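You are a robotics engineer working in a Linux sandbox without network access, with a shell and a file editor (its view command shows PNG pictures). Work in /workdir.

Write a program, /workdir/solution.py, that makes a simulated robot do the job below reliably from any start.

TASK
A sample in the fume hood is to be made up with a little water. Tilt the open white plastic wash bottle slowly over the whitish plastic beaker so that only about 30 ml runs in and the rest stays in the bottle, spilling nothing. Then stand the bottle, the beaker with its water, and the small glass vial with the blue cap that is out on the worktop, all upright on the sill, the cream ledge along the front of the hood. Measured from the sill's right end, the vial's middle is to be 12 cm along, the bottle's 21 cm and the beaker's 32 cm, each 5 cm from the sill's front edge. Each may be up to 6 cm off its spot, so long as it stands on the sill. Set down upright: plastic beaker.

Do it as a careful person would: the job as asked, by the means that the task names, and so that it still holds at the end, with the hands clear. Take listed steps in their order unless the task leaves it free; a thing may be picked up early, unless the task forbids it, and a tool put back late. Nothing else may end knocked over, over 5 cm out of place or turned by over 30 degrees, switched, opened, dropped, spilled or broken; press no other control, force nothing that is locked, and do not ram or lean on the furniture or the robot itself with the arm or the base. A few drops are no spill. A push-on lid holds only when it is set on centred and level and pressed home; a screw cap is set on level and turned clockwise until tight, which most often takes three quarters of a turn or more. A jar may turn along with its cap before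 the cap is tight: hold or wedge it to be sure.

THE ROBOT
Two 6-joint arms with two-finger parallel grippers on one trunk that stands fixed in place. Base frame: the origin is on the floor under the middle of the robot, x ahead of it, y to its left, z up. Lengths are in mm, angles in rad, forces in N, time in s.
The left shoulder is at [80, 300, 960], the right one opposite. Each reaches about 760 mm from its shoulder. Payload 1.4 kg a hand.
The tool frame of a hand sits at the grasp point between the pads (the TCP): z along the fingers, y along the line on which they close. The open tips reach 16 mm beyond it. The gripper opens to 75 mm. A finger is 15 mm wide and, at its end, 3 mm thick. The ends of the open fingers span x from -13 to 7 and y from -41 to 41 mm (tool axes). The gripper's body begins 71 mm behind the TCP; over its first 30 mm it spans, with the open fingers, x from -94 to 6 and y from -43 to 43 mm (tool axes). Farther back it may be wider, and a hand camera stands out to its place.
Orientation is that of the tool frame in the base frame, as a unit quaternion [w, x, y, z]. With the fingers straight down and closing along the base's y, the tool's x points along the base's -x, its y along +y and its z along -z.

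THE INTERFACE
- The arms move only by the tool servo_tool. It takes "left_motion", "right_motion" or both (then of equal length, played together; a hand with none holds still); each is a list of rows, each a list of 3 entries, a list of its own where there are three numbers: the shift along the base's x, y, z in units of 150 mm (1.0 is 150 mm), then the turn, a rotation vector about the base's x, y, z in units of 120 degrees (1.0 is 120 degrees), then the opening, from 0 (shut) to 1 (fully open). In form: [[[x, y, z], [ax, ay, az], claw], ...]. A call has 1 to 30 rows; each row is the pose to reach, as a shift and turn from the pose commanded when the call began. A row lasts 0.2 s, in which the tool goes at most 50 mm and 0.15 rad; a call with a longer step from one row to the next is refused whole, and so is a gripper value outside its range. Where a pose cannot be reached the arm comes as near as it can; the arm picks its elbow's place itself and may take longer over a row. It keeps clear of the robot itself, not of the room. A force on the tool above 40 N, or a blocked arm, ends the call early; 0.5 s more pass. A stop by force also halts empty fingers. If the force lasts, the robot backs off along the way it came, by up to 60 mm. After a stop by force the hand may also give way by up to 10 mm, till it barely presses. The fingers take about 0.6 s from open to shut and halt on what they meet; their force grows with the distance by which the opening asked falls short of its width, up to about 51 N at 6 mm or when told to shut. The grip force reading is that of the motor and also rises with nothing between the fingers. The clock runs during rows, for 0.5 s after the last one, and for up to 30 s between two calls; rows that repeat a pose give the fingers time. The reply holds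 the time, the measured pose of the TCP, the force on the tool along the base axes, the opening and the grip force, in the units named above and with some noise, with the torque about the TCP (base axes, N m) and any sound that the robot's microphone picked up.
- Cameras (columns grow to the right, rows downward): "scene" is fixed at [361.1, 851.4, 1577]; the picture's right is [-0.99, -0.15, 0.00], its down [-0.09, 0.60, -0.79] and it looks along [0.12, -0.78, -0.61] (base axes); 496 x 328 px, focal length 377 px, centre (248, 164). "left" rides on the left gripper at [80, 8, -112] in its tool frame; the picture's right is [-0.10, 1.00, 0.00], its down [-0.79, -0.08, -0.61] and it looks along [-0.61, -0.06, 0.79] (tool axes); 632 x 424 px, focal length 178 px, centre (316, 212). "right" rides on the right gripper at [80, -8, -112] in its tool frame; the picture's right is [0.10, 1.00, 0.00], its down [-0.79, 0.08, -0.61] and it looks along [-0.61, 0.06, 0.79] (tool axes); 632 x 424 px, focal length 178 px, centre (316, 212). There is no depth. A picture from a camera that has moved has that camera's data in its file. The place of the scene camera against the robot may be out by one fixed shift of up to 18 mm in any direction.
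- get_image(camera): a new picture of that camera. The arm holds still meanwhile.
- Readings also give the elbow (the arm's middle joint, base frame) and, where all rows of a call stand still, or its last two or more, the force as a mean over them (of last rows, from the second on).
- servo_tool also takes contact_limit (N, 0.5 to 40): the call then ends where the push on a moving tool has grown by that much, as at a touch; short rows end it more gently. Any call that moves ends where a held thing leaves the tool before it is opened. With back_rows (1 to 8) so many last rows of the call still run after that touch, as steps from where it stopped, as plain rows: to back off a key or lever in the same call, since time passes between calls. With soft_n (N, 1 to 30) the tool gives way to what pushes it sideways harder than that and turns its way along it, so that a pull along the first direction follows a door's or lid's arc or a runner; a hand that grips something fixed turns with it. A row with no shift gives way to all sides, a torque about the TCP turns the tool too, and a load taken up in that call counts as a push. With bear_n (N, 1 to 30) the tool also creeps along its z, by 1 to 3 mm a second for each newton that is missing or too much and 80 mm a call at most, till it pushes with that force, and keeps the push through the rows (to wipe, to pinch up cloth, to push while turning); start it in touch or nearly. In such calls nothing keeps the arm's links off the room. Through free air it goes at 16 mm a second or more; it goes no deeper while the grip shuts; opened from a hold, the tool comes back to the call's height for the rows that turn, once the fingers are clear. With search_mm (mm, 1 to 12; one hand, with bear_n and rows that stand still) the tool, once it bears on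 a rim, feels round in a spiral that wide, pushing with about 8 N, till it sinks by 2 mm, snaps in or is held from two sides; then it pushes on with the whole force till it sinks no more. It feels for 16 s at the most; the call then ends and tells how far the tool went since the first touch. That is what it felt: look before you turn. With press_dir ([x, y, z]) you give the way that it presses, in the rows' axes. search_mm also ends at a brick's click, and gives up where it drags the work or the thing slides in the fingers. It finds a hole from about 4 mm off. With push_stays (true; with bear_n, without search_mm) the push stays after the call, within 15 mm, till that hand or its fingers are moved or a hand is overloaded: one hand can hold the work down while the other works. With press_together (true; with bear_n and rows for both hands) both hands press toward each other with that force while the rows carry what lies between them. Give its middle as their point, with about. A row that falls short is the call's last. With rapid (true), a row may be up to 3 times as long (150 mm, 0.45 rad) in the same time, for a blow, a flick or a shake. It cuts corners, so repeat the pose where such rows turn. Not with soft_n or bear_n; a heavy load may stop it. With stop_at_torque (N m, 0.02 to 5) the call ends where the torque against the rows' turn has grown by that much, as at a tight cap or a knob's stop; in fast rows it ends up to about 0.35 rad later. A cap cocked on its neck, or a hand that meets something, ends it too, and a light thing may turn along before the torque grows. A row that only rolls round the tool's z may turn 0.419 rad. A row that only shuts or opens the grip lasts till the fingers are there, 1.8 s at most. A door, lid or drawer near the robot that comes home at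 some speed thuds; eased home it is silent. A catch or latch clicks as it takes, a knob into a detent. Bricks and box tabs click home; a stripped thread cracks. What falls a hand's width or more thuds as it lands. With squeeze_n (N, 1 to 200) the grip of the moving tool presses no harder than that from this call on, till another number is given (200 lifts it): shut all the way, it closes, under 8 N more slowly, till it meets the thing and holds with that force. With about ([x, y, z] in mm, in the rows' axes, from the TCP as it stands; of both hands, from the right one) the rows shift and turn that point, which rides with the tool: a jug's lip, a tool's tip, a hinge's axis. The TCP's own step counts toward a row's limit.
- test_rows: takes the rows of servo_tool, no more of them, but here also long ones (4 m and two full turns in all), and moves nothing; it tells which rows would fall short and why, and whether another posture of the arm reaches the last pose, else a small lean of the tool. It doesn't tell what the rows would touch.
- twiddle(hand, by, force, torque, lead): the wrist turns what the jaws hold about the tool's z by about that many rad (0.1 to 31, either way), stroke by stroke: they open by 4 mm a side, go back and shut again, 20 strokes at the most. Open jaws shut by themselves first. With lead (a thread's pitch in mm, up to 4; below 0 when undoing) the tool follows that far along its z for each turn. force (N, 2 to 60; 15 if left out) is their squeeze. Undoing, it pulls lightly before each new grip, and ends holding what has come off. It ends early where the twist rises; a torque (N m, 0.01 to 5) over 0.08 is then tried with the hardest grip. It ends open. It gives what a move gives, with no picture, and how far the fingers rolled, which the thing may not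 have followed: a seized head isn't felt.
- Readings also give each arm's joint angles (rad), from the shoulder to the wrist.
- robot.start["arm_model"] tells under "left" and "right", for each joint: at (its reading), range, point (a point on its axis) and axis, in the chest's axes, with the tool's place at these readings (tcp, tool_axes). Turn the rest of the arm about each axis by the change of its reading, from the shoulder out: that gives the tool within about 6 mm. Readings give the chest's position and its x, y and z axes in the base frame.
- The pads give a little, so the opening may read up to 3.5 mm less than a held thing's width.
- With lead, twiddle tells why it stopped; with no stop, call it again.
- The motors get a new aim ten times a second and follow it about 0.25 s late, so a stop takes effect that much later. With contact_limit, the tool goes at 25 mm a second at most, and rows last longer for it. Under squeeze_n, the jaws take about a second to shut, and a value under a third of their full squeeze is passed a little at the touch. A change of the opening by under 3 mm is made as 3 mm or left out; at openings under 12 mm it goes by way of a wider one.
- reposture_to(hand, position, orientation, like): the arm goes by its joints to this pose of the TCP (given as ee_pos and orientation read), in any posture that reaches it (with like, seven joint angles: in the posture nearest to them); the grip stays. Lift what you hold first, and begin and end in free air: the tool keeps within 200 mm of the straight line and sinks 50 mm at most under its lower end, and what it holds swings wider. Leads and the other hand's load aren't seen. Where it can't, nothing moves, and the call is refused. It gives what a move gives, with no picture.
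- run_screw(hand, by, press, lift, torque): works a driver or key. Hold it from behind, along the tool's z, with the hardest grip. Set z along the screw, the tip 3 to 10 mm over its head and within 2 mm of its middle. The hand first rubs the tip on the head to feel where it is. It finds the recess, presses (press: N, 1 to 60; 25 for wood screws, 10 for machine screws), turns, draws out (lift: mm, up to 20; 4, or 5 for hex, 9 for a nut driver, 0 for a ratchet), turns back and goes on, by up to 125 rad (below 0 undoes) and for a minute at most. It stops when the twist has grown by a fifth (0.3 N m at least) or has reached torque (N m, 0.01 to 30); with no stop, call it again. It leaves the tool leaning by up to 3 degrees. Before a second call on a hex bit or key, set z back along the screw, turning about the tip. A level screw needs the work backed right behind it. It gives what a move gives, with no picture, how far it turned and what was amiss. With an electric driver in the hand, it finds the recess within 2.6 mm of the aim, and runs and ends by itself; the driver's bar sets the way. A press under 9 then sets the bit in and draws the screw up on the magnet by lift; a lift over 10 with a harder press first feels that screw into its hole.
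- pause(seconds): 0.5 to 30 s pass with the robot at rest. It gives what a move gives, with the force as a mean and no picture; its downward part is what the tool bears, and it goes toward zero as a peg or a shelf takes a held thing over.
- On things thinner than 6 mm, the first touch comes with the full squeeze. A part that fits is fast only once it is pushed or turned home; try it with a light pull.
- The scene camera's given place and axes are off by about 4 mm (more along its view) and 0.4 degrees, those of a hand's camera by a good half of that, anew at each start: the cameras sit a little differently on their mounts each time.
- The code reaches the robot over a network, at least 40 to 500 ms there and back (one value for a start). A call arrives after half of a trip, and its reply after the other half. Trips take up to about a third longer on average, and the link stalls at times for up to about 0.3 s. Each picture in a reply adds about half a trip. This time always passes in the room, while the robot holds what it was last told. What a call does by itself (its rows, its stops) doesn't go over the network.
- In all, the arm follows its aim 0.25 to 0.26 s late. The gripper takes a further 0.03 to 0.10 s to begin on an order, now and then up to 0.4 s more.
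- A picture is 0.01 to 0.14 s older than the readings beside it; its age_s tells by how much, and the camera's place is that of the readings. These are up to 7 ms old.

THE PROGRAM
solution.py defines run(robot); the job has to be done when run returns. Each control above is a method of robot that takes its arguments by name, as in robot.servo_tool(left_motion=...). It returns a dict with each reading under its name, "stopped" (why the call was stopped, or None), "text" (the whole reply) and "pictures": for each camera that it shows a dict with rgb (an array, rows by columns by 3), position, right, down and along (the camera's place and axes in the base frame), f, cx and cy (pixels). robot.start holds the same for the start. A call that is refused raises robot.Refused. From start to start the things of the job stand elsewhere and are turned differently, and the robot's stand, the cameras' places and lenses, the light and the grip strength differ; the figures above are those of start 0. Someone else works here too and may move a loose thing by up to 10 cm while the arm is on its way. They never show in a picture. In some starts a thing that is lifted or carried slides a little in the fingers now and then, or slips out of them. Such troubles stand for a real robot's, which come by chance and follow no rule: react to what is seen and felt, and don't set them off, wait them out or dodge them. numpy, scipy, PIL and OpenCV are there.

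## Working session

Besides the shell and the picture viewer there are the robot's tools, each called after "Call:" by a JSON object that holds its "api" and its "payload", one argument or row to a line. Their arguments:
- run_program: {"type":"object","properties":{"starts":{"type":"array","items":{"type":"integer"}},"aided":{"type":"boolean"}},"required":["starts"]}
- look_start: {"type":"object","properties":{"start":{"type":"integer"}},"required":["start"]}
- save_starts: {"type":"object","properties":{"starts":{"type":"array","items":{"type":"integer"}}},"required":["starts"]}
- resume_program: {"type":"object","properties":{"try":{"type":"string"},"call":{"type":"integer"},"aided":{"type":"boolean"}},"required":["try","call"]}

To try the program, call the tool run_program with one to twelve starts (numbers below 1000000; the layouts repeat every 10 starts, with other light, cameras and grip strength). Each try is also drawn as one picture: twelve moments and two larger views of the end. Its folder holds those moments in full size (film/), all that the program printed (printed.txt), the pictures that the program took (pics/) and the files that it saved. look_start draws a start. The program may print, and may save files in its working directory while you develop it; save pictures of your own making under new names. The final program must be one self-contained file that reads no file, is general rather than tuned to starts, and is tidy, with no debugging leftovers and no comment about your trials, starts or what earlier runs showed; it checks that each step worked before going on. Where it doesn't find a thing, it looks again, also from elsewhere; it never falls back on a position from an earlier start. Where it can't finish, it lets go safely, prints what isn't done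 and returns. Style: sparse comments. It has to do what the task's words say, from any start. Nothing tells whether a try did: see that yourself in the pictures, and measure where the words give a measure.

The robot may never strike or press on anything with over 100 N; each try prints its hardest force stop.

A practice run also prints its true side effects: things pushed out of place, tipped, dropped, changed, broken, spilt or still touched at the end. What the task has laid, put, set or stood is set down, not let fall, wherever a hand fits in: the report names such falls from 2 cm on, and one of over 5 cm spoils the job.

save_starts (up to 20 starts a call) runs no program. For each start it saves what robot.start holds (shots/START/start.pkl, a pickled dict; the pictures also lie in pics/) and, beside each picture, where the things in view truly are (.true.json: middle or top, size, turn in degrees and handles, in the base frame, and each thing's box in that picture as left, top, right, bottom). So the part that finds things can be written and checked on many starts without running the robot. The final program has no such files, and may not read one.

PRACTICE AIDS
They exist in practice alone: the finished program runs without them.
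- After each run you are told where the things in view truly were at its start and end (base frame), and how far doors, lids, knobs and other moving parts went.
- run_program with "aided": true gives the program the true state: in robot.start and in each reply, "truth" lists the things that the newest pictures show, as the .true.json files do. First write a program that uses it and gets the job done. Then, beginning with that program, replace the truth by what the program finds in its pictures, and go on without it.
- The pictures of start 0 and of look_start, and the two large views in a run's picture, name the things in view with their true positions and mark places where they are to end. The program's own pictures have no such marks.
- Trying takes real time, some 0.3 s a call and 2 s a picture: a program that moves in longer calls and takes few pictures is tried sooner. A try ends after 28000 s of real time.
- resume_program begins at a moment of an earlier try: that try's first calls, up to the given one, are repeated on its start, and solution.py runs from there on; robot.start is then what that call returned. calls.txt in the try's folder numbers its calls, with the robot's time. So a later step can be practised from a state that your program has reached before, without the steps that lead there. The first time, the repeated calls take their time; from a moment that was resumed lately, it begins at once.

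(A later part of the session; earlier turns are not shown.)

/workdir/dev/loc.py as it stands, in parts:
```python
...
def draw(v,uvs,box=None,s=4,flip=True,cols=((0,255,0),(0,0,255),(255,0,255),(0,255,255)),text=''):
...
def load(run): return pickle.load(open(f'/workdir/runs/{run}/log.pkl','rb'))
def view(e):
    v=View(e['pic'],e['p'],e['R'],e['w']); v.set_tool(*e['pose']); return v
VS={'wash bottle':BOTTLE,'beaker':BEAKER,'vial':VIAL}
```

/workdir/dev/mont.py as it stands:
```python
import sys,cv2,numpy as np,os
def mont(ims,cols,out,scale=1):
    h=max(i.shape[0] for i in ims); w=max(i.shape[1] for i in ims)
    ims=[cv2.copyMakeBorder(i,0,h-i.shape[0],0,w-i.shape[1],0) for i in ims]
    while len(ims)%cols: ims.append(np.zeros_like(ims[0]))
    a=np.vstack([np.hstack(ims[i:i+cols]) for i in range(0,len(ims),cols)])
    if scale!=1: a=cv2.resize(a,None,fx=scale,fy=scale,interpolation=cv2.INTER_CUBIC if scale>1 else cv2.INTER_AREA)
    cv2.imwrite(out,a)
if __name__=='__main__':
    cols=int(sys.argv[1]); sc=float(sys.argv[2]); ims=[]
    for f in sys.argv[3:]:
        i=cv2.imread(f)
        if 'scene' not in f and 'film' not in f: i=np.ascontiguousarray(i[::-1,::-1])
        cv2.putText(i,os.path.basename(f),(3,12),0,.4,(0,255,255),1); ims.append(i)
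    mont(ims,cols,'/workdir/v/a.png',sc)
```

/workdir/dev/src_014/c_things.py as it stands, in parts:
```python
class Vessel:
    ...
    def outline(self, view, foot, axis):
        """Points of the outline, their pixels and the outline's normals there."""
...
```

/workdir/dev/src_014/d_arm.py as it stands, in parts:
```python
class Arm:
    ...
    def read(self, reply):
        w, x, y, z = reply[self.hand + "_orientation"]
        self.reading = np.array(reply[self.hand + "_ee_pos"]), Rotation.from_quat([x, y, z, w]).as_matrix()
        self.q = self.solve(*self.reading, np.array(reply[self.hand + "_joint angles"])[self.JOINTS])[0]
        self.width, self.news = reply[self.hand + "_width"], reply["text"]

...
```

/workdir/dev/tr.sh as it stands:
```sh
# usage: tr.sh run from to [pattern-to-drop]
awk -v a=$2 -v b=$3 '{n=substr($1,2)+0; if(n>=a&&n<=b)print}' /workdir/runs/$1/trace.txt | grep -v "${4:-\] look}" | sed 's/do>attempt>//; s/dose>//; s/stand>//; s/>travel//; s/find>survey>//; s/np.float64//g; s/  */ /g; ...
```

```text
truly, at the end (base frame, mm): wash bottle middle [456.0, -57.0, 981.0], turned -89.0 degrees; plastic beaker middle [466.0, 21.0, 965.0], turned -138.0 degrees; hood sill top [464.0, 150.0, 918.0], turned -90.0 degrees; sample vial middle [459.0, -143.0, 958.0], turned -86.0 degrees; blue cap middle [459.0, -143.0, 991.0], turned -86.0 degrees; nitrogen knob middle [365.0, -328.0, 1177.0], turned to 0.0 degrees (shut 0.0, open 180.0); mantle socket switch middle [391.0, -310.0, 959.0], turned to 12.6 degrees (shut -8.0, open 8.0); pink sill note middle [448.0, 371.0, 917.0], turned -90.0 degrees; steel cannula middle [456.0, 425.0, 923.0], turned -83.0 degrees; mantle plug middle [389.0, -343.0, 944.0], turned -90.0 degrees; water feed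 hose middle [585.0, 186.0, 997.0]; mantle cord middle [467.0, -18.0, 850.0]; desiccator tube middle [502.0, -213.0, 848.0]; blue retort stand middle [628.0, 215.0, 1166.0], turned -90.0 degrees; stirrer knob middle [531.0, 448.0, 919.0], turned to 120.0 degrees (shut 0.0, open 240.0); red marker middle [597.0, -45.0, 903.0], turned -92.0 degrees
truly, parts that move: nitrogen knob turns from 0 (shut) to 180 (open) degrees: 0 at the start, 0 to 0 on the way, 0 at the end; hood light switch turns from -8 (shut) to 8 (open) degrees: 8 at the start, 8 to 8 on the way, 8 at the end; hood fan switch turns from -8 (shut) to 8 (open) degrees: 8 at the start, 8 to 8 on the way, 8 at the end; mantle socket switch turns from -8 (shut) to 8 (open) degrees: -1.3 at the start, -9.8 to 12.6 on the way, 12.6 at the end; stirrer knob turns from 0 (shut) to 240 (open) degrees: 120 at the start, 120 to 120 on the way, 120 at the end; mantle plus key slides from 0 (shut) to 2 (open) mm: -0 at the start, -0 to -0 on the way, -0 at the end; desiccator stopcock turns from 0 (shut) to 90 (open) degrees: 0 at the start, 0 to 0 on the way, 0 at the end; side clamp screw turns from 0 (shut) to 180 (open) degrees: 0 at the start, 0 to 0 on the way, 0 at the end
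dose: the right arm stopped in row 8 (right hand): the held thing left the tool; the commanded pose is now the measured one
v 82.7 (4, 4.2) t 99.3 v 54.2 (4, 8.7) Done, with about 28 ml in the beaker.

start 614: the program ran to its end; ended at 282 s after 131 calls; force stops 0; side effects: none; picture: runs/014_start614/film.png
truly, at the start (base frame, mm): wash bottle middle [598.0, -154.0, 960.0], turned -90.0 degrees; plastic beaker middle [587.0, 36.0, 946.0], turned -90.0 degrees; hood sill top [514.0, 150.0, 918.0], turned -90.0 degrees; sample vial middle [670.0, -140.0, 936.0], turned -90.0 degrees; pink sill note middle [498.0, 371.0, 917.0], turned -90.0 degrees; steel cannula middle [506.0, 425.0, 923.0], turned -83.0 degrees; mantle socket switch middle [441.0, -310.0, 959.0], turned to -2.5 degrees (shut -8.0, open 8.0); mantle plug middle [439.0, -343.0, 944.0], turned -90.0 degrees; mantle minus key middle [585.0, 352.0, 922.0], slid to -0.0 (shut 0.0, open 2.0); mantle plus key middle [585.0, 352.0, 935.0], slid to -0.0 (shut 0.0, open 2.0); stirrer knob middle [581.0, 448.0, 919.0], turned to 120.0 degrees (shut 0.0, open 240.0); desiccator tube middle [552.0, -213.0, 848.0]; water feed hose middle [635.0, 186.0, 997.0]; blue retort stand middle [678.0, 215.0, 1166.0], turned -90.0 degrees; mantle cord middle [517.0, -18.0, 850.0]; heating mantle middle [695.0, 397.0, 976.0], turned -90.0 degrees
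truly, at the end (base frame, mm): wash bottle middle [507.0, -54.0, 981.0], turned -87.0 degrees; plastic beaker middle [518.0, 35.0, 965.0], turned -125.0 degrees; hood sill top [514.0, 150.0, 918.0], turned -90.0 degrees; sample vial middle [513.0, -135.0, 958.0], turned -86.0 degrees; blue cap middle [513.0, -135.0, 991.0], turned -86.0 degrees; nitrogen knob middle [415.0, -328.0, 1177.0], turned to 0.0 degrees (shut 0.0, open 180.0); pink sill note middle [498.0, 371.0, 917.0], turned -90.0 degrees; mantle socket switch middle [441.0, -310.0, 959.0], turned to 7.5 degrees (shut -8.0, open 8.0); steel cannula middle [506.0, 425.0, 923.0], turned -83.0 degrees; mantle plug middle [439.0, -343.0, 944.0], turned -90.0 degrees; water feed hose middle [635.0, 186.0, 997.0]; mantle cord middle [517.0, -18.0, 850.0]; desiccator tube middle [552.0, -213.0, 848.0]; stirrer knob middle [581.0, 448.0, 919.0], turned to 120.0 degrees (shut 0.0, open 240.0); blue retort stand middle [678.0, 215.0, 1166.0], turned -90.0 degrees; red marker middle [647.0, -45.0, 903.0], turned -92.0 degrees
truly, parts that move: mantle socket switch turns from -8 (shut) to 8 (open) degrees: -2.5 at the start, -8.4 to 9.6 on the way, 7.5 at the end; mantle minus key slides from 0 (shut) to 2 (open) mm: -0 at the start, -0 to -0 on the way, -0 at the end; mantle plus key slides from 0 (shut) to 2 (open) mm: -0 at the start, -0 to -0 on the way, -0 at the end; stirrer knob turns from 0 (shut) to 240 (open) degrees: 120 at the start, 120 to 120 on the way, 120 at the end; nitrogen knob turns from 0 (shut) to 180 (open) degrees: 0 at the start, 0 to 0 on the way, 0 at the end; desiccator stopcock turns from 0 (shut) to 90 (open) degrees: 0 at the start, 0 to 0 on the way, 0 at the end; side clamp screw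 turns from 0 (shut) to 180 (open) degrees: 0 at the start, 0 to 0 on the way, 0 at the end; side clamp slides from -143 (shut) to 352 (open) mm: -0 at the start, -0 to -0 on the way, -0 at the end
v 92.4 (4, 4.9) t 98.0 v 62.7 (4, 11.5) Done, with about 30 ml in the beaker.

start 715: the program ran to its end; ended at 277 s after 132 calls; force stops 0; side effects: none; picture: runs/014_start715/film.png
truly, at the start (base frame, mm): wash bottle middle [548.0, -104.0, 960.0], turned -90.0 degrees; plastic beaker middle [537.0, 86.0, 946.0], turned -90.0 degrees; hood sill top [464.0, 200.0, 918.0], turned -90.0 degrees; sample vial middle [620.0, -90.0, 936.0], turned -90.0 degrees; pink sill note middle [448.0, 421.0, 917.0], turned -90.0 degrees; steel cannula middle [456.0, 475.0, 923.0], turned -83.0 degrees; mantle plug middle [389.0, -293.0, 944.0], turned -90.0 degrees; mantle socket switch middle [391.0, -260.0, 959.0], turned to 6.1 degrees (shut -8.0, open 8.0); nitrogen knob middle [365.0, -278.0, 1177.0], turned to 0.0 degrees (shut 0.0, open 180.0); water feed hose middle [585.0, 236.0, 997.0]; stirrer knob middle [531.0, 498.0, 919.0], turned to 120.0 degrees (shut 0.0, open 240.0); blue retort stand middle [628.0, 265.0, 1166.0], turned -90.0 degrees; rubber septum middle [646.0, 412.0, 1066.0], turned -90.0 degrees; mantle cord middle [467.0, 32.0, 850.0]; large joint clip middle [637.0, 447.0, 1069.0], turned -90.0 degrees; foil collar middle [645.0, 447.0, 1045.0], turned -90.0 degrees
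truly, at the end (base frame, mm): wash bottle middle [456.0, -11.0, 981.0], turned -85.0 degrees; plastic beaker middle [464.0, 78.0, 965.0], turned -114.0 degrees; hood sill top [464.0, 200.0, 918.0], turned -90.0 degrees; sample vial middle [457.0, -96.0, 958.0], turned -78.0 degrees; blue cap middle [457.0, -96.0, 991.0], turned -78.0 degrees; nitrogen knob middle [365.0, -278.0, 1177.0], turned to 0.0 degrees (shut 0.0, open 180.0); mantle socket switch middle [391.0, -260.0, 959.0], turned to 5.7 degrees (shut -8.0, open 8.0); pink sill note middle [448.0, 421.0, 917.0], turned -90.0 degrees; steel cannula middle [456.0, 475.0, 923.0], turned -83.0 degrees; mantle plug middle [389.0, -293.0, 944.0], turned -90.0 degrees; water feed hose middle [585.0, 236.0, 997.0]; mantle cord middle [467.0, 32.0, 850.0]; desiccator tube middle [502.0, -163.0, 848.0]; blue retort stand middle [628.0, 265.0, 1166.0], turned -90.0 degrees; stirrer knob middle [531.0, 498.0, 919.0], turned to 120.0 degrees (shut 0.0, open 240.0); red marker middle [597.0, 5.0, 903.0], turned -92.0 degrees
truly, parts that move: mantle socket switch turns from -8 (shut) to 8 (open) degrees: 6.1 at the start, -13.8 to 9.8 on the way, 5.7 at the end; nitrogen knob turns from 0 (shut) to 180 (open) degrees: 0 at the start, 0 to 0 on the way, 0 at the end; stirrer knob turns from 0 (shut) to 240 (open) degrees: 120 at the start, 120 to 120 on the way, 120 at the end; mantle plus key slides from 0 (shut) to 2 (open) mm: -0 at the start, -0 to -0 on the way, -0 at the end; desiccator stopcock turns from 0 (shut) to 90 (open) degrees: 0 at the start, 0 to 0 on the way, 0 at the end; side clamp screw turns from 0 (shut) to 180 (open) degrees: 0 at the start, 0 to 0 on the way, 0 at the end; side clamp slides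 from -143 (shut) to 352 (open) mm: -0 at the start, -0 to -0 on the way, -0 at the end; mantle minus key slides from 0 (shut) to 2 (open) mm: -0 at the start, -0 to -0 on the way, -0 at the end
v 84.2 (4, 5.3) t 99.2 v 53.0 (4, 23.6) Done, with about 31 ml in the beaker.

start 816: the program ran to its end; ended at 301 s after 147 calls; force stops 0; side effects: none; picture: runs/014_start816/film.png
truly, at the start (base frame, mm): wash bottle middle [548.0, -154.0, 960.0], turned -90.0 degrees; plastic beaker middle [537.0, 36.0, 946.0], turned -90.0 degrees; hood sill top [464.0, 150.0, 918.0], turned -90.0 degrees; sample vial middle [620.0, -140.0, 936.0], turned -90.0 degrees; pink sill note middle [448.0, 371.0, 917.0], turned -90.0 degrees; steel cannula middle [456.0, 425.0, 923.0], turned -83.0 degrees; mantle socket switch middle [391.0, -310.0, 959.0], turned to 7.6 degrees (shut -8.0, open 8.0); nitrogen knob middle [365.0, -328.0, 1177.0], turned to 0.0 degrees (shut 0.0, open 180.0); water feed hose middle [585.0, 186.0, 997.0]; large joint clip middle [637.0, 397.0, 1069.0], turned -90.0 degrees; rubber septum middle [646.0, 362.0, 1066.0], turned -90.0 degrees; blue retort stand middle [628.0, 215.0, 1166.0], turned -90.0 degrees; foil collar middle [645.0, 397.0, 1045.0], turned -90.0 degrees; three-neck flask middle [645.0, 397.0, 1011.0], turned -90.0 degrees; small joint clip middle [639.0, 432.0, 1064.0], turned -90.0 degrees; heating mantle middle [645.0, 397.0, 976.0], turned -90.0 degrees
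truly, at the end (base frame, mm): wash bottle middle [455.0, -58.0, 981.0], turned -89.0 degrees; plastic beaker middle [465.0, 25.0, 965.0], turned -126.0 degrees; hood sill top [464.0, 150.0, 918.0], turned -90.0 degrees; sample vial middle [463.0, -139.0, 958.0], turned -86.0 degrees; blue cap middle [463.0, -139.0, 991.0], turned -86.0 degrees; nitrogen knob middle [365.0, -328.0, 1177.0], turned to 0.0 degrees (shut 0.0, open 180.0); mantle socket switch middle [391.0, -310.0, 959.0], turned to -5.7 degrees (shut -8.0, open 8.0); pink sill note middle [448.0, 371.0, 917.0], turned -90.0 degrees; steel cannula middle [456.0, 425.0, 923.0], turned -83.0 degrees; mantle plug middle [389.0, -343.0, 944.0], turned -90.0 degrees; water feed hose middle [585.0, 186.0, 997.0]; mantle cord middle [467.0, -18.0, 850.0]; desiccator tube middle [502.0, -213.0, 848.0]; red marker middle [597.0, -45.0, 903.0], turned -92.0 degrees; stirrer knob middle [531.0, 448.0, 919.0], turned to 120.0 degrees (shut 0.0, open 240.0); blue retort stand middle [628.0, 215.0, 1166.0], turned -90.0 degrees
truly, parts that move: mantle socket switch turns from -8 (shut) to 8 (open) degrees: 7.6 at the start, -7.2 to 9.4 on the way, -5.7 at the end; nitrogen knob turns from 0 (shut) to 180 (open) degrees: 0 at the start, 0 to 0 on the way, 0 at the end; hood light switch turns from -8 (shut) to 8 (open) degrees: 8 at the start, 8 to 8 on the way, 8 at the end; hood fan switch turns from -8 (shut) to 8 (open) degrees: 8 at the start, 8 to 8 on the way, 8 at the end; stirrer knob turns from 0 (shut) to 240 (open) degrees: 120 at the start, 120 to 120 on the way, 120 at the end; mantle plus key slides from 0 (shut) to 2 (open) mm: -0 at the start, -0 to -0 on the way, -0 at the end; desiccator stopcock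 turns from 0 (shut) to 90 (open) degrees: 0 at the start, 0 to 0 on the way, 0 at the end; side clamp screw turns from 0 (shut) to 180 (open) degrees: 0 at the start, 0 to 0 on the way, 0 at the end
dose: the right arm stopped in row 7 (right hand): the held thing left the tool; the commanded pose is now the measured one
v 81.3 (4, 3.8) t 99.6 v 53.7 (4, 9.7) Done, with about 28 ml in the beaker.

start 917: the program ran to its end; ended at 269 s after 129 calls; force stops 0; side effects: none; picture: runs/014_start917/film.png
truly, at the start (base frame, mm): wash bottle middle [598.0, -154.0, 960.0], turned -90.0 degrees; plastic beaker middle [587.0, 36.0, 946.0], turned -90.0 degrees; hood sill top [514.0, 150.0, 918.0], turned -90.0 degrees; sample vial middle [670.0, -140.0, 936.0], turned -90.0 degrees; pink sill note middle [498.0, 371.0, 917.0], turned -90.0 degrees; steel cannula middle [506.0, 425.0, 923.0], turned -83.0 degrees; mantle socket switch middle [441.0, -310.0, 959.0], turned to -4.7 degrees (shut -8.0, open 8.0); mantle plug middle [439.0, -343.0, 944.0], turned -90.0 degrees; mantle minus key middle [585.0, 352.0, 922.0], slid to -0.0 (shut 0.0, open 2.0); mantle plus key middle [585.0, 352.0, 935.0], slid to -0.0 (shut 0.0, open 2.0); stirrer knob middle [581.0, 448.0, 919.0], turned to 120.0 degrees (shut 0.0, open 240.0); desiccator tube middle [552.0, -213.0, 848.0]; water feed hose middle [635.0, 186.0, 997.0]; blue retort stand middle [678.0, 215.0, 1166.0], turned -90.0 degrees; mantle cord middle [517.0, -18.0, 850.0]; nitrogen knob middle [415.0, -328.0, 1177.0], turned to 0.0 degrees (shut 0.0, open 180.0)
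truly, at the end (base frame, mm): wash bottle middle [506.0, -52.0, 981.0], turned -84.0 degrees; plastic beaker middle [514.0, 33.0, 965.0], turned -130.0 degrees; hood sill top [514.0, 150.0, 918.0], turned -90.0 degrees; sample vial middle [509.0, -139.0, 958.0], turned -86.0 degrees; blue cap middle [509.0, -139.0, 991.0], turned -86.0 degrees; nitrogen knob middle [415.0, -328.0, 1177.0], turned to 0.0 degrees (shut 0.0, open 180.0); mantle socket switch middle [441.0, -310.0, 959.0], turned to 7.9 degrees (shut -8.0, open 8.0); pink sill note middle [498.0, 371.0, 917.0], turned -90.0 degrees; steel cannula middle [506.0, 425.0, 923.0], turned -83.0 degrees; mantle plug middle [439.0, -343.0, 944.0], turned -90.0 degrees; water feed hose middle [635.0, 186.0, 997.0]; mantle cord middle [517.0, -18.0, 850.0]; desiccator tube middle [552.0, -213.0, 848.0]; stirrer knob middle [581.0, 448.0, 919.0], turned to 120.0 degrees (shut 0.0, open 240.0); blue retort stand middle [678.0, 215.0, 1166.0], turned -90.0 degrees; red marker middle [647.0, -45.0, 903.0], turned -92.0 degrees
truly, parts that move: mantle socket switch turns from -8 (shut) to 8 (open) degrees: -4.7 at the start, -15 to 9.4 on the way, 7.9 at the end; mantle minus key slides from 0 (shut) to 2 (open) mm: -0 at the start, -0 to -0 on the way, -0 at the end; mantle plus key slides from 0 (shut) to 2 (open) mm: -0 at the start, -0 to -0 on the way, -0 at the end; stirrer knob turns from 0 (shut) to 240 (open) degrees: 120 at the start, 120 to 120 on the way, 120 at the end; nitrogen knob turns from 0 (shut) to 180 (open) degrees: 0 at the start, 0 to 0 on the way, 0 at the end; desiccator stopcock turns from 0 (shut) to 90 (open) degrees: 0 at the start, 0 to 0 on the way, 0 at the end; side clamp screw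 turns from 0 (shut) to 180 (open) degrees: 0 at the start, 0 to 0 on the way, 0 at the end; side clamp slides from -143 (shut) to 352 (open) mm: -0 at the start, -0 to -0 on the way, -0 at the end
v 76.0 (4, 2.5) t 100.5 v 47.3 (4, 32.3) Done, with about 29 ml in the beaker.

start 1018: the program ran to its end; ended at 266 s after 133 calls; force stops 0; side effects: none; picture: runs/014_start1018/film.png
truly, at the start (base frame, mm): wash bottle middle [548.0, -154.0, 960.0], turned -90.0 degrees; plastic beaker middle [537.0, 36.0, 946.0], turned -90.0 degrees; hood sill top [464.0, 150.0, 918.0], turned -90.0 degrees; sample vial middle [620.0, -140.0, 936.0], turned -90.0 degrees; pink sill note middle [448.0, 371.0, 917.0], turned -90.0 degrees; steel cannula middle [456.0, 425.0, 923.0], turned -83.0 degrees; mantle socket switch middle [391.0, -310.0, 959.0], turned to -3.0 degrees (shut -8.0, open 8.0); nitrogen knob middle [365.0, -328.0, 1177.0], turned to 0.0 degrees (shut 0.0, open 180.0); stirrer knob middle [531.0, 448.0, 919.0], turned to 120.0 degrees (shut 0.0, open 240.0); water feed hose middle [585.0, 186.0, 997.0]; large joint clip middle [637.0, 397.0, 1069.0], turned -90.0 degrees; rubber septum middle [646.0, 362.0, 1066.0], turned -90.0 degrees; blue retort stand middle [628.0, 215.0, 1166.0], turned -90.0 degrees; foil collar middle [645.0, 397.0, 1045.0], turned -90.0 degrees; three-neck flask middle [645.0, 397.0, 1011.0], turned -90.0 degrees; small joint clip middle [639.0, 432.0, 1064.0], turned -90.0 degrees
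truly, at the end (base frame, mm): wash bottle middle [457.0, -52.0, 981.0], turned -90.0 degrees; plastic beaker middle [468.0, 29.0, 965.0], turned -126.0 degrees; hood sill top [464.0, 150.0, 918.0], turned -90.0 degrees; sample vial middle [460.0, -142.0, 958.0], turned -86.0 degrees; blue cap middle [460.0, -142.0, 991.0], turned -86.0 degrees; nitrogen knob middle [365.0, -328.0, 1177.0], turned to 0.0 degrees (shut 0.0, open 180.0); mantle socket switch middle [391.0, -310.0, 959.0], turned to 1.9 degrees (shut -8.0, open 8.0); pink sill note middle [448.0, 371.0, 917.0], turned -90.0 degrees; steel cannula middle [456.0, 425.0, 923.0], turned -83.0 degrees; mantle plug middle [389.0, -343.0, 944.0], turned -90.0 degrees; water feed hose middle [585.0, 186.0, 997.0]; mantle cord middle [467.0, -18.0, 850.0]; desiccator tube middle [502.0, -213.0, 848.0]; stirrer knob middle [531.0, 448.0, 919.0], turned to 120.0 degrees (shut 0.0, open 240.0); blue retort stand middle [628.0, 215.0, 1166.0], turned -90.0 degrees; rubber septum middle [646.0, 362.0, 1066.0], turned -90.0 degrees
truly, parts that move: mantle socket switch turns from -8 (shut) to 8 (open) degrees: -3 at the start, -11.6 to 9.4 on the way, 1.9 at the end; nitrogen knob turns from 0 (shut) to 180 (open) degrees: 0 at the start, 0 to 0 on the way, 0 at the end; stirrer knob turns from 0 (shut) to 240 (open) degrees: 120 at the start, 120 to 120 on the way, 120 at the end; hood light switch turns from -8 (shut) to 8 (open) degrees: 8 at the start, 8 to 8 on the way, 8 at the end; mantle plus key slides from 0 (shut) to 2 (open) mm: -0 at the start, -0 to -0 on the way, -0 at the end; side clamp screw turns from 0 (shut) to 180 (open) degrees: 0 at the start, 0 to 0 on the way, 0 at the end; side clamp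 slides from -143 (shut) to 352 (open) mm: -0 at the start, -0 to -0 on the way, -0 at the end; mantle minus key slides from 0 (shut) to 2 (open) mm: -0 at the start, -0 to -0 on the way, -0 at the end
v 65.1 (4, 3.2) t 102.8 v 37.4 (4, 22.1) Done, with about 28 ml in the beaker.

start 1119: the program ran to its end; ended at 407 s after 178 calls; force stops 0; side effects: none; picture: runs/014_start1119/film.png
truly, at the start (base frame, mm): wash bottle middle [598.0, -154.0, 960.0], turned -90.0 degrees; plastic beaker middle [587.0, 36.0, 946.0], turned -90.0 degrees; hood sill top [514.0, 150.0, 918.0], turned -90.0 degrees; sample vial middle [670.0, -140.0, 936.0], turned -90.0 degrees; pink sill note middle [498.0, 371.0, 917.0], turned -90.0 degrees; steel cannula middle [506.0, 425.0, 923.0], turned -83.0 degrees; mantle socket switch middle [441.0, -310.0, 959.0], turned to -1.5 degrees (shut -8.0, open 8.0); mantle plug middle [439.0, -343.0, 944.0], turned -90.0 degrees; stirrer knob middle [581.0, 448.0, 919.0], turned to 120.0 degrees (shut 0.0, open 240.0); desiccator tube middle [552.0, -213.0, 848.0]; water feed hose middle [635.0, 186.0, 997.0]; blue retort stand middle [678.0, 215.0, 1166.0], turned -90.0 degrees; mantle cord middle [517.0, -18.0, 850.0]; heating mantle middle [695.0, 397.0, 976.0], turned -90.0 degrees; nitrogen knob middle [415.0, -328.0, 1177.0], turned to 0.0 degrees (shut 0.0, open 180.0); three-neck flask middle [695.0, 397.0, 1011.0], turned -90.0 degrees
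truly, at the end (base frame, mm): wash bottle middle [506.0, -64.0, 981.0], turned -89.0 degrees; plastic beaker middle [508.0, 26.0, 965.0], turned -122.0 degrees; hood sill top [514.0, 150.0, 918.0], turned -90.0 degrees; sample vial middle [509.0, -141.0, 958.0], turned -83.0 degrees; blue cap middle [509.0, -141.0, 991.0], turned -83.0 degrees; nitrogen knob middle [415.0, -328.0, 1177.0], turned to 0.0 degrees (shut 0.0, open 180.0); mantle socket switch middle [441.0, -310.0, 959.0], turned to 4.4 degrees (shut -8.0, open 8.0); pink sill note middle [498.0, 371.0, 917.0], turned -90.0 degrees; steel cannula middle [506.0, 425.0, 923.0], turned -83.0 degrees; mantle plug middle [439.0, -343.0, 944.0], turned -90.0 degrees; water feed hose middle [636.0, 189.0, 996.0]; mantle cord middle [517.0, -18.0, 850.0]; desiccator tube middle [552.0, -213.0, 848.0]; blue retort stand middle [678.0, 215.0, 1166.0], turned -90.0 degrees; stirrer knob middle [581.0, 448.0, 919.0], turned to 120.0 degrees (shut 0.0, open 240.0); red marker middle [647.0, -45.0, 903.0], turned -92.0 degrees
truly, parts that move: mantle socket switch turns from -8 (shut) to 8 (open) degrees: -1.5 at the start, -10.4 to 9.6 on the way, 4.4 at the end; stirrer knob turns from 0 (shut) to 240 (open) degrees: 120 at the start, 120 to 120 on the way, 120 at the end; nitrogen knob turns from 0 (shut) to 180 (open) degrees: 0 at the start, 0 to 0 on the way, 0 at the end; desiccator stopcock turns from 0 (shut) to 90 (open) degrees: 0 at the start, 0 to 0 on the way, 0 at the end; side clamp screw turns from 0 (shut) to 180 (open) degrees: 0 at the start, 0 to 0 on the way, 0 at the end; mantle plus key slides from 0 (shut) to 2 (open) mm: -0 at the start, -0 to -0 on the way, -0 at the end; mantle minus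 key slides from 0 (shut) to 2 (open) mm: -0 at the start, -0 to -0 on the way, -0 at the end; side clamp slides from -143 (shut) to 352 (open) mm: -0 at the start, -0 to -0 on the way, -0 at the end
v 90.4 (4, 2.5) t 97.9 v 65.8 (4, 3.5) t 98.2 v 61.5 (4, 19.7) stand: the beaker isn't where it was
Done, with about 29 ml in the beaker.

start 1221: the program ran to its end; ended at 275 s after 139 calls; force stops 0; side effects: none; picture: runs/014_start1221/film.png
truly, at the start (base frame, mm): wash bottle middle [652.0, -135.0, 960.0], turned 86.0 degrees; plastic beaker middle [637.0, 36.0, 946.0], turned -90.0 degrees; hood sill top [564.0, 150.0, 918.0], turned -90.0 degrees; sample vial middle [720.0, -140.0, 936.0], turned -90.0 degrees; pink sill note middle [548.0, 371.0, 917.0], turned -90.0 degrees; steel cannula middle [556.0, 425.0, 923.0], turned -83.0 degrees; mantle plug middle [489.0, -343.0, 944.0], turned -90.0 degrees; mantle socket switch middle [491.0, -310.0, 959.0], turned to 2.6 degrees (shut -8.0, open 8.0); stirrer knob middle [631.0, 448.0, 919.0], turned to 120.0 degrees (shut 0.0, open 240.0); desiccator tube middle [602.0, -213.0, 848.0]; water feed hose middle [685.0, 186.0, 997.0]; nitrogen knob middle [465.0, -328.0, 1177.0], turned to 0.0 degrees (shut 0.0, open 180.0); blue retort stand middle [728.0, 215.0, 1166.0], turned -90.0 degrees; mantle cord middle [567.0, -18.0, 850.0]; heating mantle middle [745.0, 397.0, 976.0], turned -90.0 degrees; three-neck flask middle [745.0, 397.0, 1011.0], turned -90.0 degrees
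truly, at the end (base frame, mm): wash bottle middle [556.0, -52.0, 981.0], turned 92.0 degrees; plastic beaker middle [564.0, 34.0, 965.0], turned -122.0 degrees; hood sill top [564.0, 150.0, 918.0], turned -90.0 degrees; sample vial middle [556.0, -140.0, 958.0], turned -90.0 degrees; blue cap middle [556.0, -140.0, 991.0], turned -90.0 degrees; nitrogen knob middle [465.0, -328.0, 1177.0], turned to 0.0 degrees (shut 0.0, open 180.0); mantle socket switch middle [491.0, -310.0, 959.0], turned to 3.6 degrees (shut -8.0, open 8.0); pink sill note middle [548.0, 371.0, 917.0], turned -90.0 degrees; steel cannula middle [556.0, 425.0, 923.0], turned -83.0 degrees; mantle plug middle [489.0, -343.0, 944.0], turned -90.0 degrees; water feed hose middle [685.0, 186.0, 997.0]; mantle cord middle [567.0, -18.0, 850.0]; desiccator tube middle [602.0, -213.0, 848.0]; blue retort stand middle [728.0, 215.0, 1166.0], turned -90.0 degrees; stirrer knob middle [631.0, 448.0, 919.0], turned to 120.0 degrees (shut 0.0, open 240.0); red marker middle [697.0, -45.0, 903.0], turned -92.0 degrees
truly, parts that move: mantle socket switch turns from -8 (shut) to 8 (open) degrees: 2.6 at the start, -9.3 to 12.4 on the way, 3.6 at the end; stirrer knob turns from 0 (shut) to 240 (open) degrees: 120 at the start, 120 to 120 on the way, 120 at the end; nitrogen knob turns from 0 (shut) to 180 (open) degrees: 0 at the start, 0 to 0 on the way, 0 at the end; hood light switch turns from -8 (shut) to 8 (open) degrees: 8 at the start, 8 to 8 on the way, 8 at the end; hood fan switch turns from -8 (shut) to 8 (open) degrees: 8 at the start, 8 to 8 on the way, 8 at the end; desiccator stopcock turns from 0 (shut) to 90 (open) degrees: 0 at the start, 0 to 0 on the way, 0 at the end; side clamp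 screw turns from 0 (shut) to 180 (open) degrees: 0 at the start, 0 to 0 on the way, 0 at the end; mantle plus key slides from 0 (shut) to 2 (open) mm: -0 at the start, -0 to -0 on the way, -0 at the end
v 90.2 (6, 2.7) t 98.4 v 61.3 (4, 2.6) Done, with about 29 ml in the beaker.

start 1322: the program ran to its end; ended at 309 s after 144 calls; force stops 0; side effects: none; picture: runs/014_start1322/film.png
truly, at the start (base frame, mm): wash bottle middle [548.0, -104.0, 960.0], turned -90.0 degrees; plastic beaker middle [537.0, 86.0, 946.0], turned -90.0 degrees; hood sill top [464.0, 200.0, 918.0], turned -90.0 degrees; sample vial middle [620.0, -90.0, 936.0], turned -90.0 degrees; pink sill note middle [448.0, 421.0, 917.0], turned -90.0 degrees; steel cannula middle [456.0, 475.0, 923.0], turned -83.0 degrees; mantle plug middle [389.0, -293.0, 944.0], turned -90.0 degrees; mantle socket switch middle [391.0, -260.0, 959.0], turned to 2.5 degrees (shut -8.0, open 8.0); nitrogen knob middle [365.0, -278.0, 1177.0], turned to 0.0 degrees (shut 0.0, open 180.0); water feed hose middle [585.0, 236.0, 997.0]; blue retort stand middle [628.0, 265.0, 1166.0], turned -90.0 degrees; rubber septum middle [646.0, 412.0, 1066.0], turned -90.0 degrees; mantle cord middle [467.0, 32.0, 850.0]; large joint clip middle [637.0, 447.0, 1069.0], turned -90.0 degrees; foil collar middle [645.0, 447.0, 1045.0], turned -90.0 degrees; three-neck flask middle [645.0, 447.0, 1011.0], turned -90.0 degrees
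truly, at the end (base frame, mm): wash bottle middle [458.0, -9.0, 981.0], turned -89.0 degrees; plastic beaker middle [465.0, 79.0, 965.0], turned -124.0 degrees; hood sill top [464.0, 200.0, 918.0], turned -90.0 degrees; sample vial middle [456.0, -94.0, 958.0], turned -78.0 degrees; blue cap middle [456.0, -94.0, 991.0], turned -78.0 degrees; nitrogen knob middle [365.0, -278.0, 1177.0], turned to 0.0 degrees (shut 0.0, open 180.0); mantle socket switch middle [391.0, -260.0, 959.0], turned to -1.9 degrees (shut -8.0, open 8.0); pink sill note middle [448.0, 421.0, 917.0], turned -90.0 degrees; mantle plug middle [389.0, -293.0, 944.0], turned -90.0 degrees; steel cannula middle [456.0, 475.0, 923.0], turned -83.0 degrees; water feed hose middle [585.0, 236.0, 997.0]; mantle cord middle [467.0, 32.0, 850.0]; desiccator tube middle [502.0, -163.0, 848.0]; blue retort stand middle [628.0, 265.0, 1166.0], turned -90.0 degrees; red marker middle [597.0, 5.0, 903.0], turned -92.0 degrees; stirrer knob middle [531.0, 498.0, 919.0], turned to 120.0 degrees (shut 0.0, open 240.0)
truly, parts that move: mantle socket switch turns from -8 (shut) to 8 (open) degrees: 2.5 at the start, -11.8 to 10 on the way, -1.9 at the end; nitrogen knob turns from 0 (shut) to 180 (open) degrees: 0 at the start, 0 to 0 on the way, 0 at the end; stirrer knob turns from 0 (shut) to 240 (open) degrees: 120 at the start, 120 to 120 on the way, 120 at the end; mantle plus key slides from 0 (shut) to 2 (open) mm: -0 at the start, -0 to -0 on the way, -0 at the end; desiccator stopcock turns from 0 (shut) to 90 (open) degrees: 0 at the start, 0 to 0 on the way, 0 at the end; side clamp screw turns from 0 (shut) to 180 (open) degrees: 0 at the start, 0 to 0 on the way, 0 at the end; side clamp slides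 from -143 (shut) to 352 (open) mm: -0 at the start, -0 to -0 on the way, -0 at the end; mantle minus key slides from 0 (shut) to 2 (open) mm: -0 at the start, -0 to -0 on the way, -0 at the end
v 84.5 (4, 3.6) t 99.6 v 56.1 (8, 1.8) Done, with about 28 ml in the beaker.
```

```bash
cd /workdir; grep -n TROUBLE runs/014_start1119/trace.txt; n=$(grep TROUBLE runs/014_start1119/trace.txt | sed 's/\[\([0-9]*\).*/\1/'); sh dev/tr.sh 014_start1119 $((n-14)) $((n+24)) xxxx | cut -c1-165 | grep -v "all vial"
```

```text
170:[122 286s] TROUBLE the beaker isn't where it was
[108 260s] move left pick 16 to [48.2 301.6 89.5] miss [1.1 -0.4 2.8] [-0.3 -0.4 -0.1] bias [0 -1 2 0 1 2] w 74.9
[109 260s] look 37 left pick n 1 tcp [45.8 294. 88.8] jump [-3.5 -7.2 -3.5] [-0.4 -0.2 -0.1]
[109 260s] near beaker [133.4 297.3 -16.5] tilt 6.6 score 0.60 tool [-7.2 12.2 99.6] pitch 30.9 roll -2.9
[110 263s] move left pick 6 to [79.5 305. 76.8] miss [-1.5 0.6 0.2] [-0.1 0. 0.2] bias [-1 2 -3 0 0 -1] w 74.9
[111 263s] look 38 left pick n 1 tcp [80.6 309.3 80.1] jump [2.6 3.8 3.1] [0.1 -0. -0. ]
[111 263s] near beaker [135. 305.4 -15.3] tilt 5.4 score 0.63 tool [1.7 2.6 65.5] pitch 34.0 roll -2.2
[112 266s] move left pick 5 to [96.6 311.1 67.1] miss [-3.8 -12.4 13.8] [-2.1 -1. -2. ] bias [-9 10 1 4 8 -4] w 74.9
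[113 266s] look 39 left pick n 1 tcp [94.2 301.9 81.2] jump [1.4 3.2 0.3] [0.3 0.1 -0. ]
[113 266s] near beaker [126.7 305.5 -16.8] tilt 5.4 score 0.59 tool [15. 13.9 48.1] pitch 32.9 roll -3.2
[114 270s] move left pick 9 to [88.9 311. 65.9] miss [-1.1 -0.7 -3.8] [-0.1 0.4 -0.2] bias [-9 9 -4 7 11 -6] w 74.9
[115 270s] look 40 left pick n 1 tcp [87.9 311.4 63. ] jump [0.2 1.2 1. ] [0.1 -0. -0. ]
[115 270s] near beaker [135.5 310.3 -17.3] tilt 5.6 score 0.59 tool [-6.2 2.7 49. ] pitch 37.5 roll -1.4
[116 273s] move left pick 4 to [94.3 314.4 65.2] miss [1.8 2.8 -2.6] [0.7 0.2 0.3] bias [-7 4 -1 4 8 -2] w 74.9
[117 273s] look 41 left pick n 1 tcp [96.3 318.3 63.2] jump [0.3 1. 0.6] [0.1 -0. -0. ]
[117 273s] near beaker [143.1 318.7 -15.5] tilt 6.2 score 0.50 tool [-6.9 4.2 48. ] pitch 36.6 roll 0.8
[119 277s] grip left 74.9 0.0
[120 281s] move left release 15 to [63.1 317.7 85.4] miss [1.9 5. -6.7] [0.7 0.6 0.6] bias [-7 4 -1 4 8 -2] w 74.9
[121 284s] move left release 8 to [13.1 316.7 118.5] miss [2.2 4.2 -5.3] [1.1 0.6 0.6] bias [-3 -3 2 -1 3 1] w 74.9
[122 286s] TROUBLE the beaker isn't where it was
[123 290s] move left survey>park 13 to [-60. 490. 150.] miss [-0.9 1.1 2.9] [0.3 -0.6 0.2] bias [-3 3 1 -1 -2 1] w 74.9
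[124 290s] look 42 left pick>survey n 4 tcp [-61.3 490.6 152.7] jump [-0.3 -0.5 -0.2] [-0.2 0.2 0. ]
[124 290s] all beaker [141.7 291.4 -21.2] tilt 10.0 score 0.79 tool [-129.8 -57.9 262.6] pitch 58.4 roll 5.3
[124 290s] all bottle [62.6 181.4 -4.1] tilt 0.4 score 0.72 tool [-151.6 -198.4 235.6] pitch 49.9 roll -0.1
[125 296s] move left pick 17 to [50. 302.6 85.2] miss [0.5 1.4 -1.3] [-0.1 -0.1 0.2] bias [-1 4 -4 5 -2 1] w 74.9
[126 296s] look 43 left pick n 2 tcp [53.9 307.9 83.9] jump [3.5 3.8 -0.1] [0.6 0.1 -0. ]
[126 296s] near beaker [130.4 283.8 -17.7] tilt 10.0 score 0.82 tool [5.8 -13.3 84.2] pitch 34.4 roll 0.3
[127 298s] move left pick 4 to [68.5 293.8 71.2] miss [0. 0.8 -1.2] [0.4 0.4 0.1] bias [-1 1 0 -2 -2 2] w 74.9
[128 298s] look 44 left pick n 2 tcp [70.8 298.1 71. ] jump [2.3 3.6 1. ] [0.3 0.1 0. ]
[128 298s] near beaker [130.6 288.7 -18.3] tilt 7.8 score 0.77 tool [0.3 -1.8 64. ] pitch 33.9 roll -1.4
[129 302s] move left pick 5 to [87.2 296.3 61.4] miss [-0.5 -0.3 0.5] [-0.1 0.2 0.2] bias [-2 1 3 -8 -3 -2] w 74.9
[130 302s] look 45 left pick n 2 tcp [87.7 297.6 61.7] jump [1. 1.6 -0.1] [0.2 0. 0.1]
[130 302s] near beaker [136.3 292.6 -17.2] tilt 10.9 score 0.79 tool [-1.3 2.7 45.9] pitch 37.8 roll -0.9
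[131 304s] move left pick 3 to [88.8 300.4 61.7] miss [-0.1 -1.2 -3.3] [-0.1 0.1 -0.2] bias [-2 -2 -1 -2 -3 -3] w 74.9
[132 304s] look 46 left pick n 2 tcp [89. 298.9 58.6] jump [0.2 -0.4 0.2] [0. 0. -0.1]
[132 304s] near beaker [135.1 292.1 -18.1] tilt 9.3 score 0.74 tool [-3.1 1.1 44.8] pitch 34.9 roll -0.5
[133 309s] move left pick 16 to [127.7 299.6 40.1] miss [-0.2 -0.1 2.5] [-0.2 -0.2 0. ] bias [-2 -2 -1 -2 -3 -3] w 74.9
[134 309s] look 47 left pick n 2 tcp [131.3 300.5 32.5] jump [3.8 1. -10. ] [0.4 0.6 -0.2]
[134 309s] near beaker [136.6 292.7 -30.5] tilt 7.5 score 0.74 tool [3.4 -0. 5.3] pitch 31.6 roll -0.2
[135 312s] grip left 65.2 11.2
[136 314s] move left pick 5 to [133. 299.7 37.3] miss [0.8 0.2 0.3] [-0.1 -0. -0.1] bias [-2 -2 -1 -2 -3 -3] w 65.2
[137 317s] move left pick 9 to [133. 299.7 86.6] miss [0.4 1.5 -3. ] [0.1 0.2 0.2] bias [-2 -3 -5 1 -4 -3] w 65.2
[138 317s] look 48 left pick n 1 tcp [135.2 303.9 84.3] jump [1.7 2.8 0.8] [0.1 -0.1 0.1]
[138 317s] hand beaker [136.9 298. 18.9] tilt 7.5 score 0.77 tool [6.7 2.5 3.8] pitch 30.7 roll 0.2
[138 317s] spot beaker [59. 288. 0.]
[139 322s] move left put_down 10 to [58. 285.7 87.7] miss [1.4 -0.1 -0.1] [-0.1 -0.1 0.1] bias [-1 -5 -3 2 -3 -3] w 65.2
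[140 322s] look 49 left put_down n 3 tcp [58.2 285.7 88.7] jump [-1.1 0.1 1. ] [0.1 0.2 0.3]
[140 322s] hand beaker [60.5 287.6 23.4] tilt 1.8 score 0.69 tool [6.7 3. 3.2] pitch 32.6 roll 0.4
[141 325s] move left put_down 6 to [58.4 284.9 73.3] miss [-2. -1.1 3.2] [-0.2 -0.4 -0.5] bias [-1 1 -7 2 -1 -1] w 65.2
[142 325s] look 50 left put_down n 3 tcp [55.6 283.7 77.9] jump [-0.8 -0.1 1.4] [0. 0. 0.1]
[142 325s] hand beaker [58.1 286.1 13.2] tilt 0.9 score 0.77 tool [5.6 3. 3.8] pitch 32.9 roll 0.1
[143 331s] move left put_down 16 to [57.5 285.4 61.7] miss [-0. -0.4 1.6] [-0.2 -0. -0.2] bias [-1 1 -7 2 -1 -1] w 65.2
[144 331s] look 51 left put_down n 3 tcp [56.5 284.7 64.7] jump [-0.9 -0.3 1.3] [0. 0. 0.]
[144 331s] hand beaker [58.9 286.7 0.5] tilt 0.3 score 0.73 tool [4.7 3. 4.1] pitch 33.1 roll -0.1
[145 333s] move left put_down>release 3 to [56.5 284.7 64.7] miss [-0.5 0.3 -4.9] [0.2 0.2 0. ] bias [-1 1 -7 2 -1 -1] w 65.2
[146 335s] grip left 74.9 0.1
```

```bash
cd /workdir; sh dev/tr.sh 014_start1119 106 107 xxxx | cut -c1-165; cat > dev/t70.py <<'E'
exec(open('/workdir/dev/loc.py').read())
L=load(sys.argv[1]); ims=[]
for i in map(int,sys.argv[2:]):
    e=L[i]; v=view(e)
    uv=[VS[n].outline(v,f,a)[1] for n,f,a,sc in e['fits'] if n=='beaker']
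    ims.append(draw(v,uv,box=(130,40,500,330),s=1.3,text='%d %s'%(i,e['tag'])))
mont(ims,3,'/workdir/v/a.png')
E
python3 dev/t70.py 014_start1119 37 38 39 41 43 44
```

```text
[106 254s] move right park 8 to [-5. 130. 172.] miss [-0.4 0.2 0.1] [-0. 0.1 0.2] bias [1 0 -3 4 5 3] w 74.9
[107 254s] look 36 left pick>survey n 4 tcp [-59.6 490.7 151. ] jump [0. 0.1 0.1] [0. -0. 0.]
[107 254s] all beaker [135.5 290.4 -20.5] tilt 9.0 score 0.81 tool [-130. -60.7 257.4] pitch 56.7 roll 6.3
[107 254s] all bottle [56.3 191.2 -4.8] tilt 0.1 score 0.62 tool [-145.2 -192.6 227. ] pitch 50.1 roll 0.4
[107 254s] all vial [50. 120. 0.] tilt 0.0 score 0.00 tool [-168.2 -256.5 250.1] pitch 50.1 roll 0.3
```

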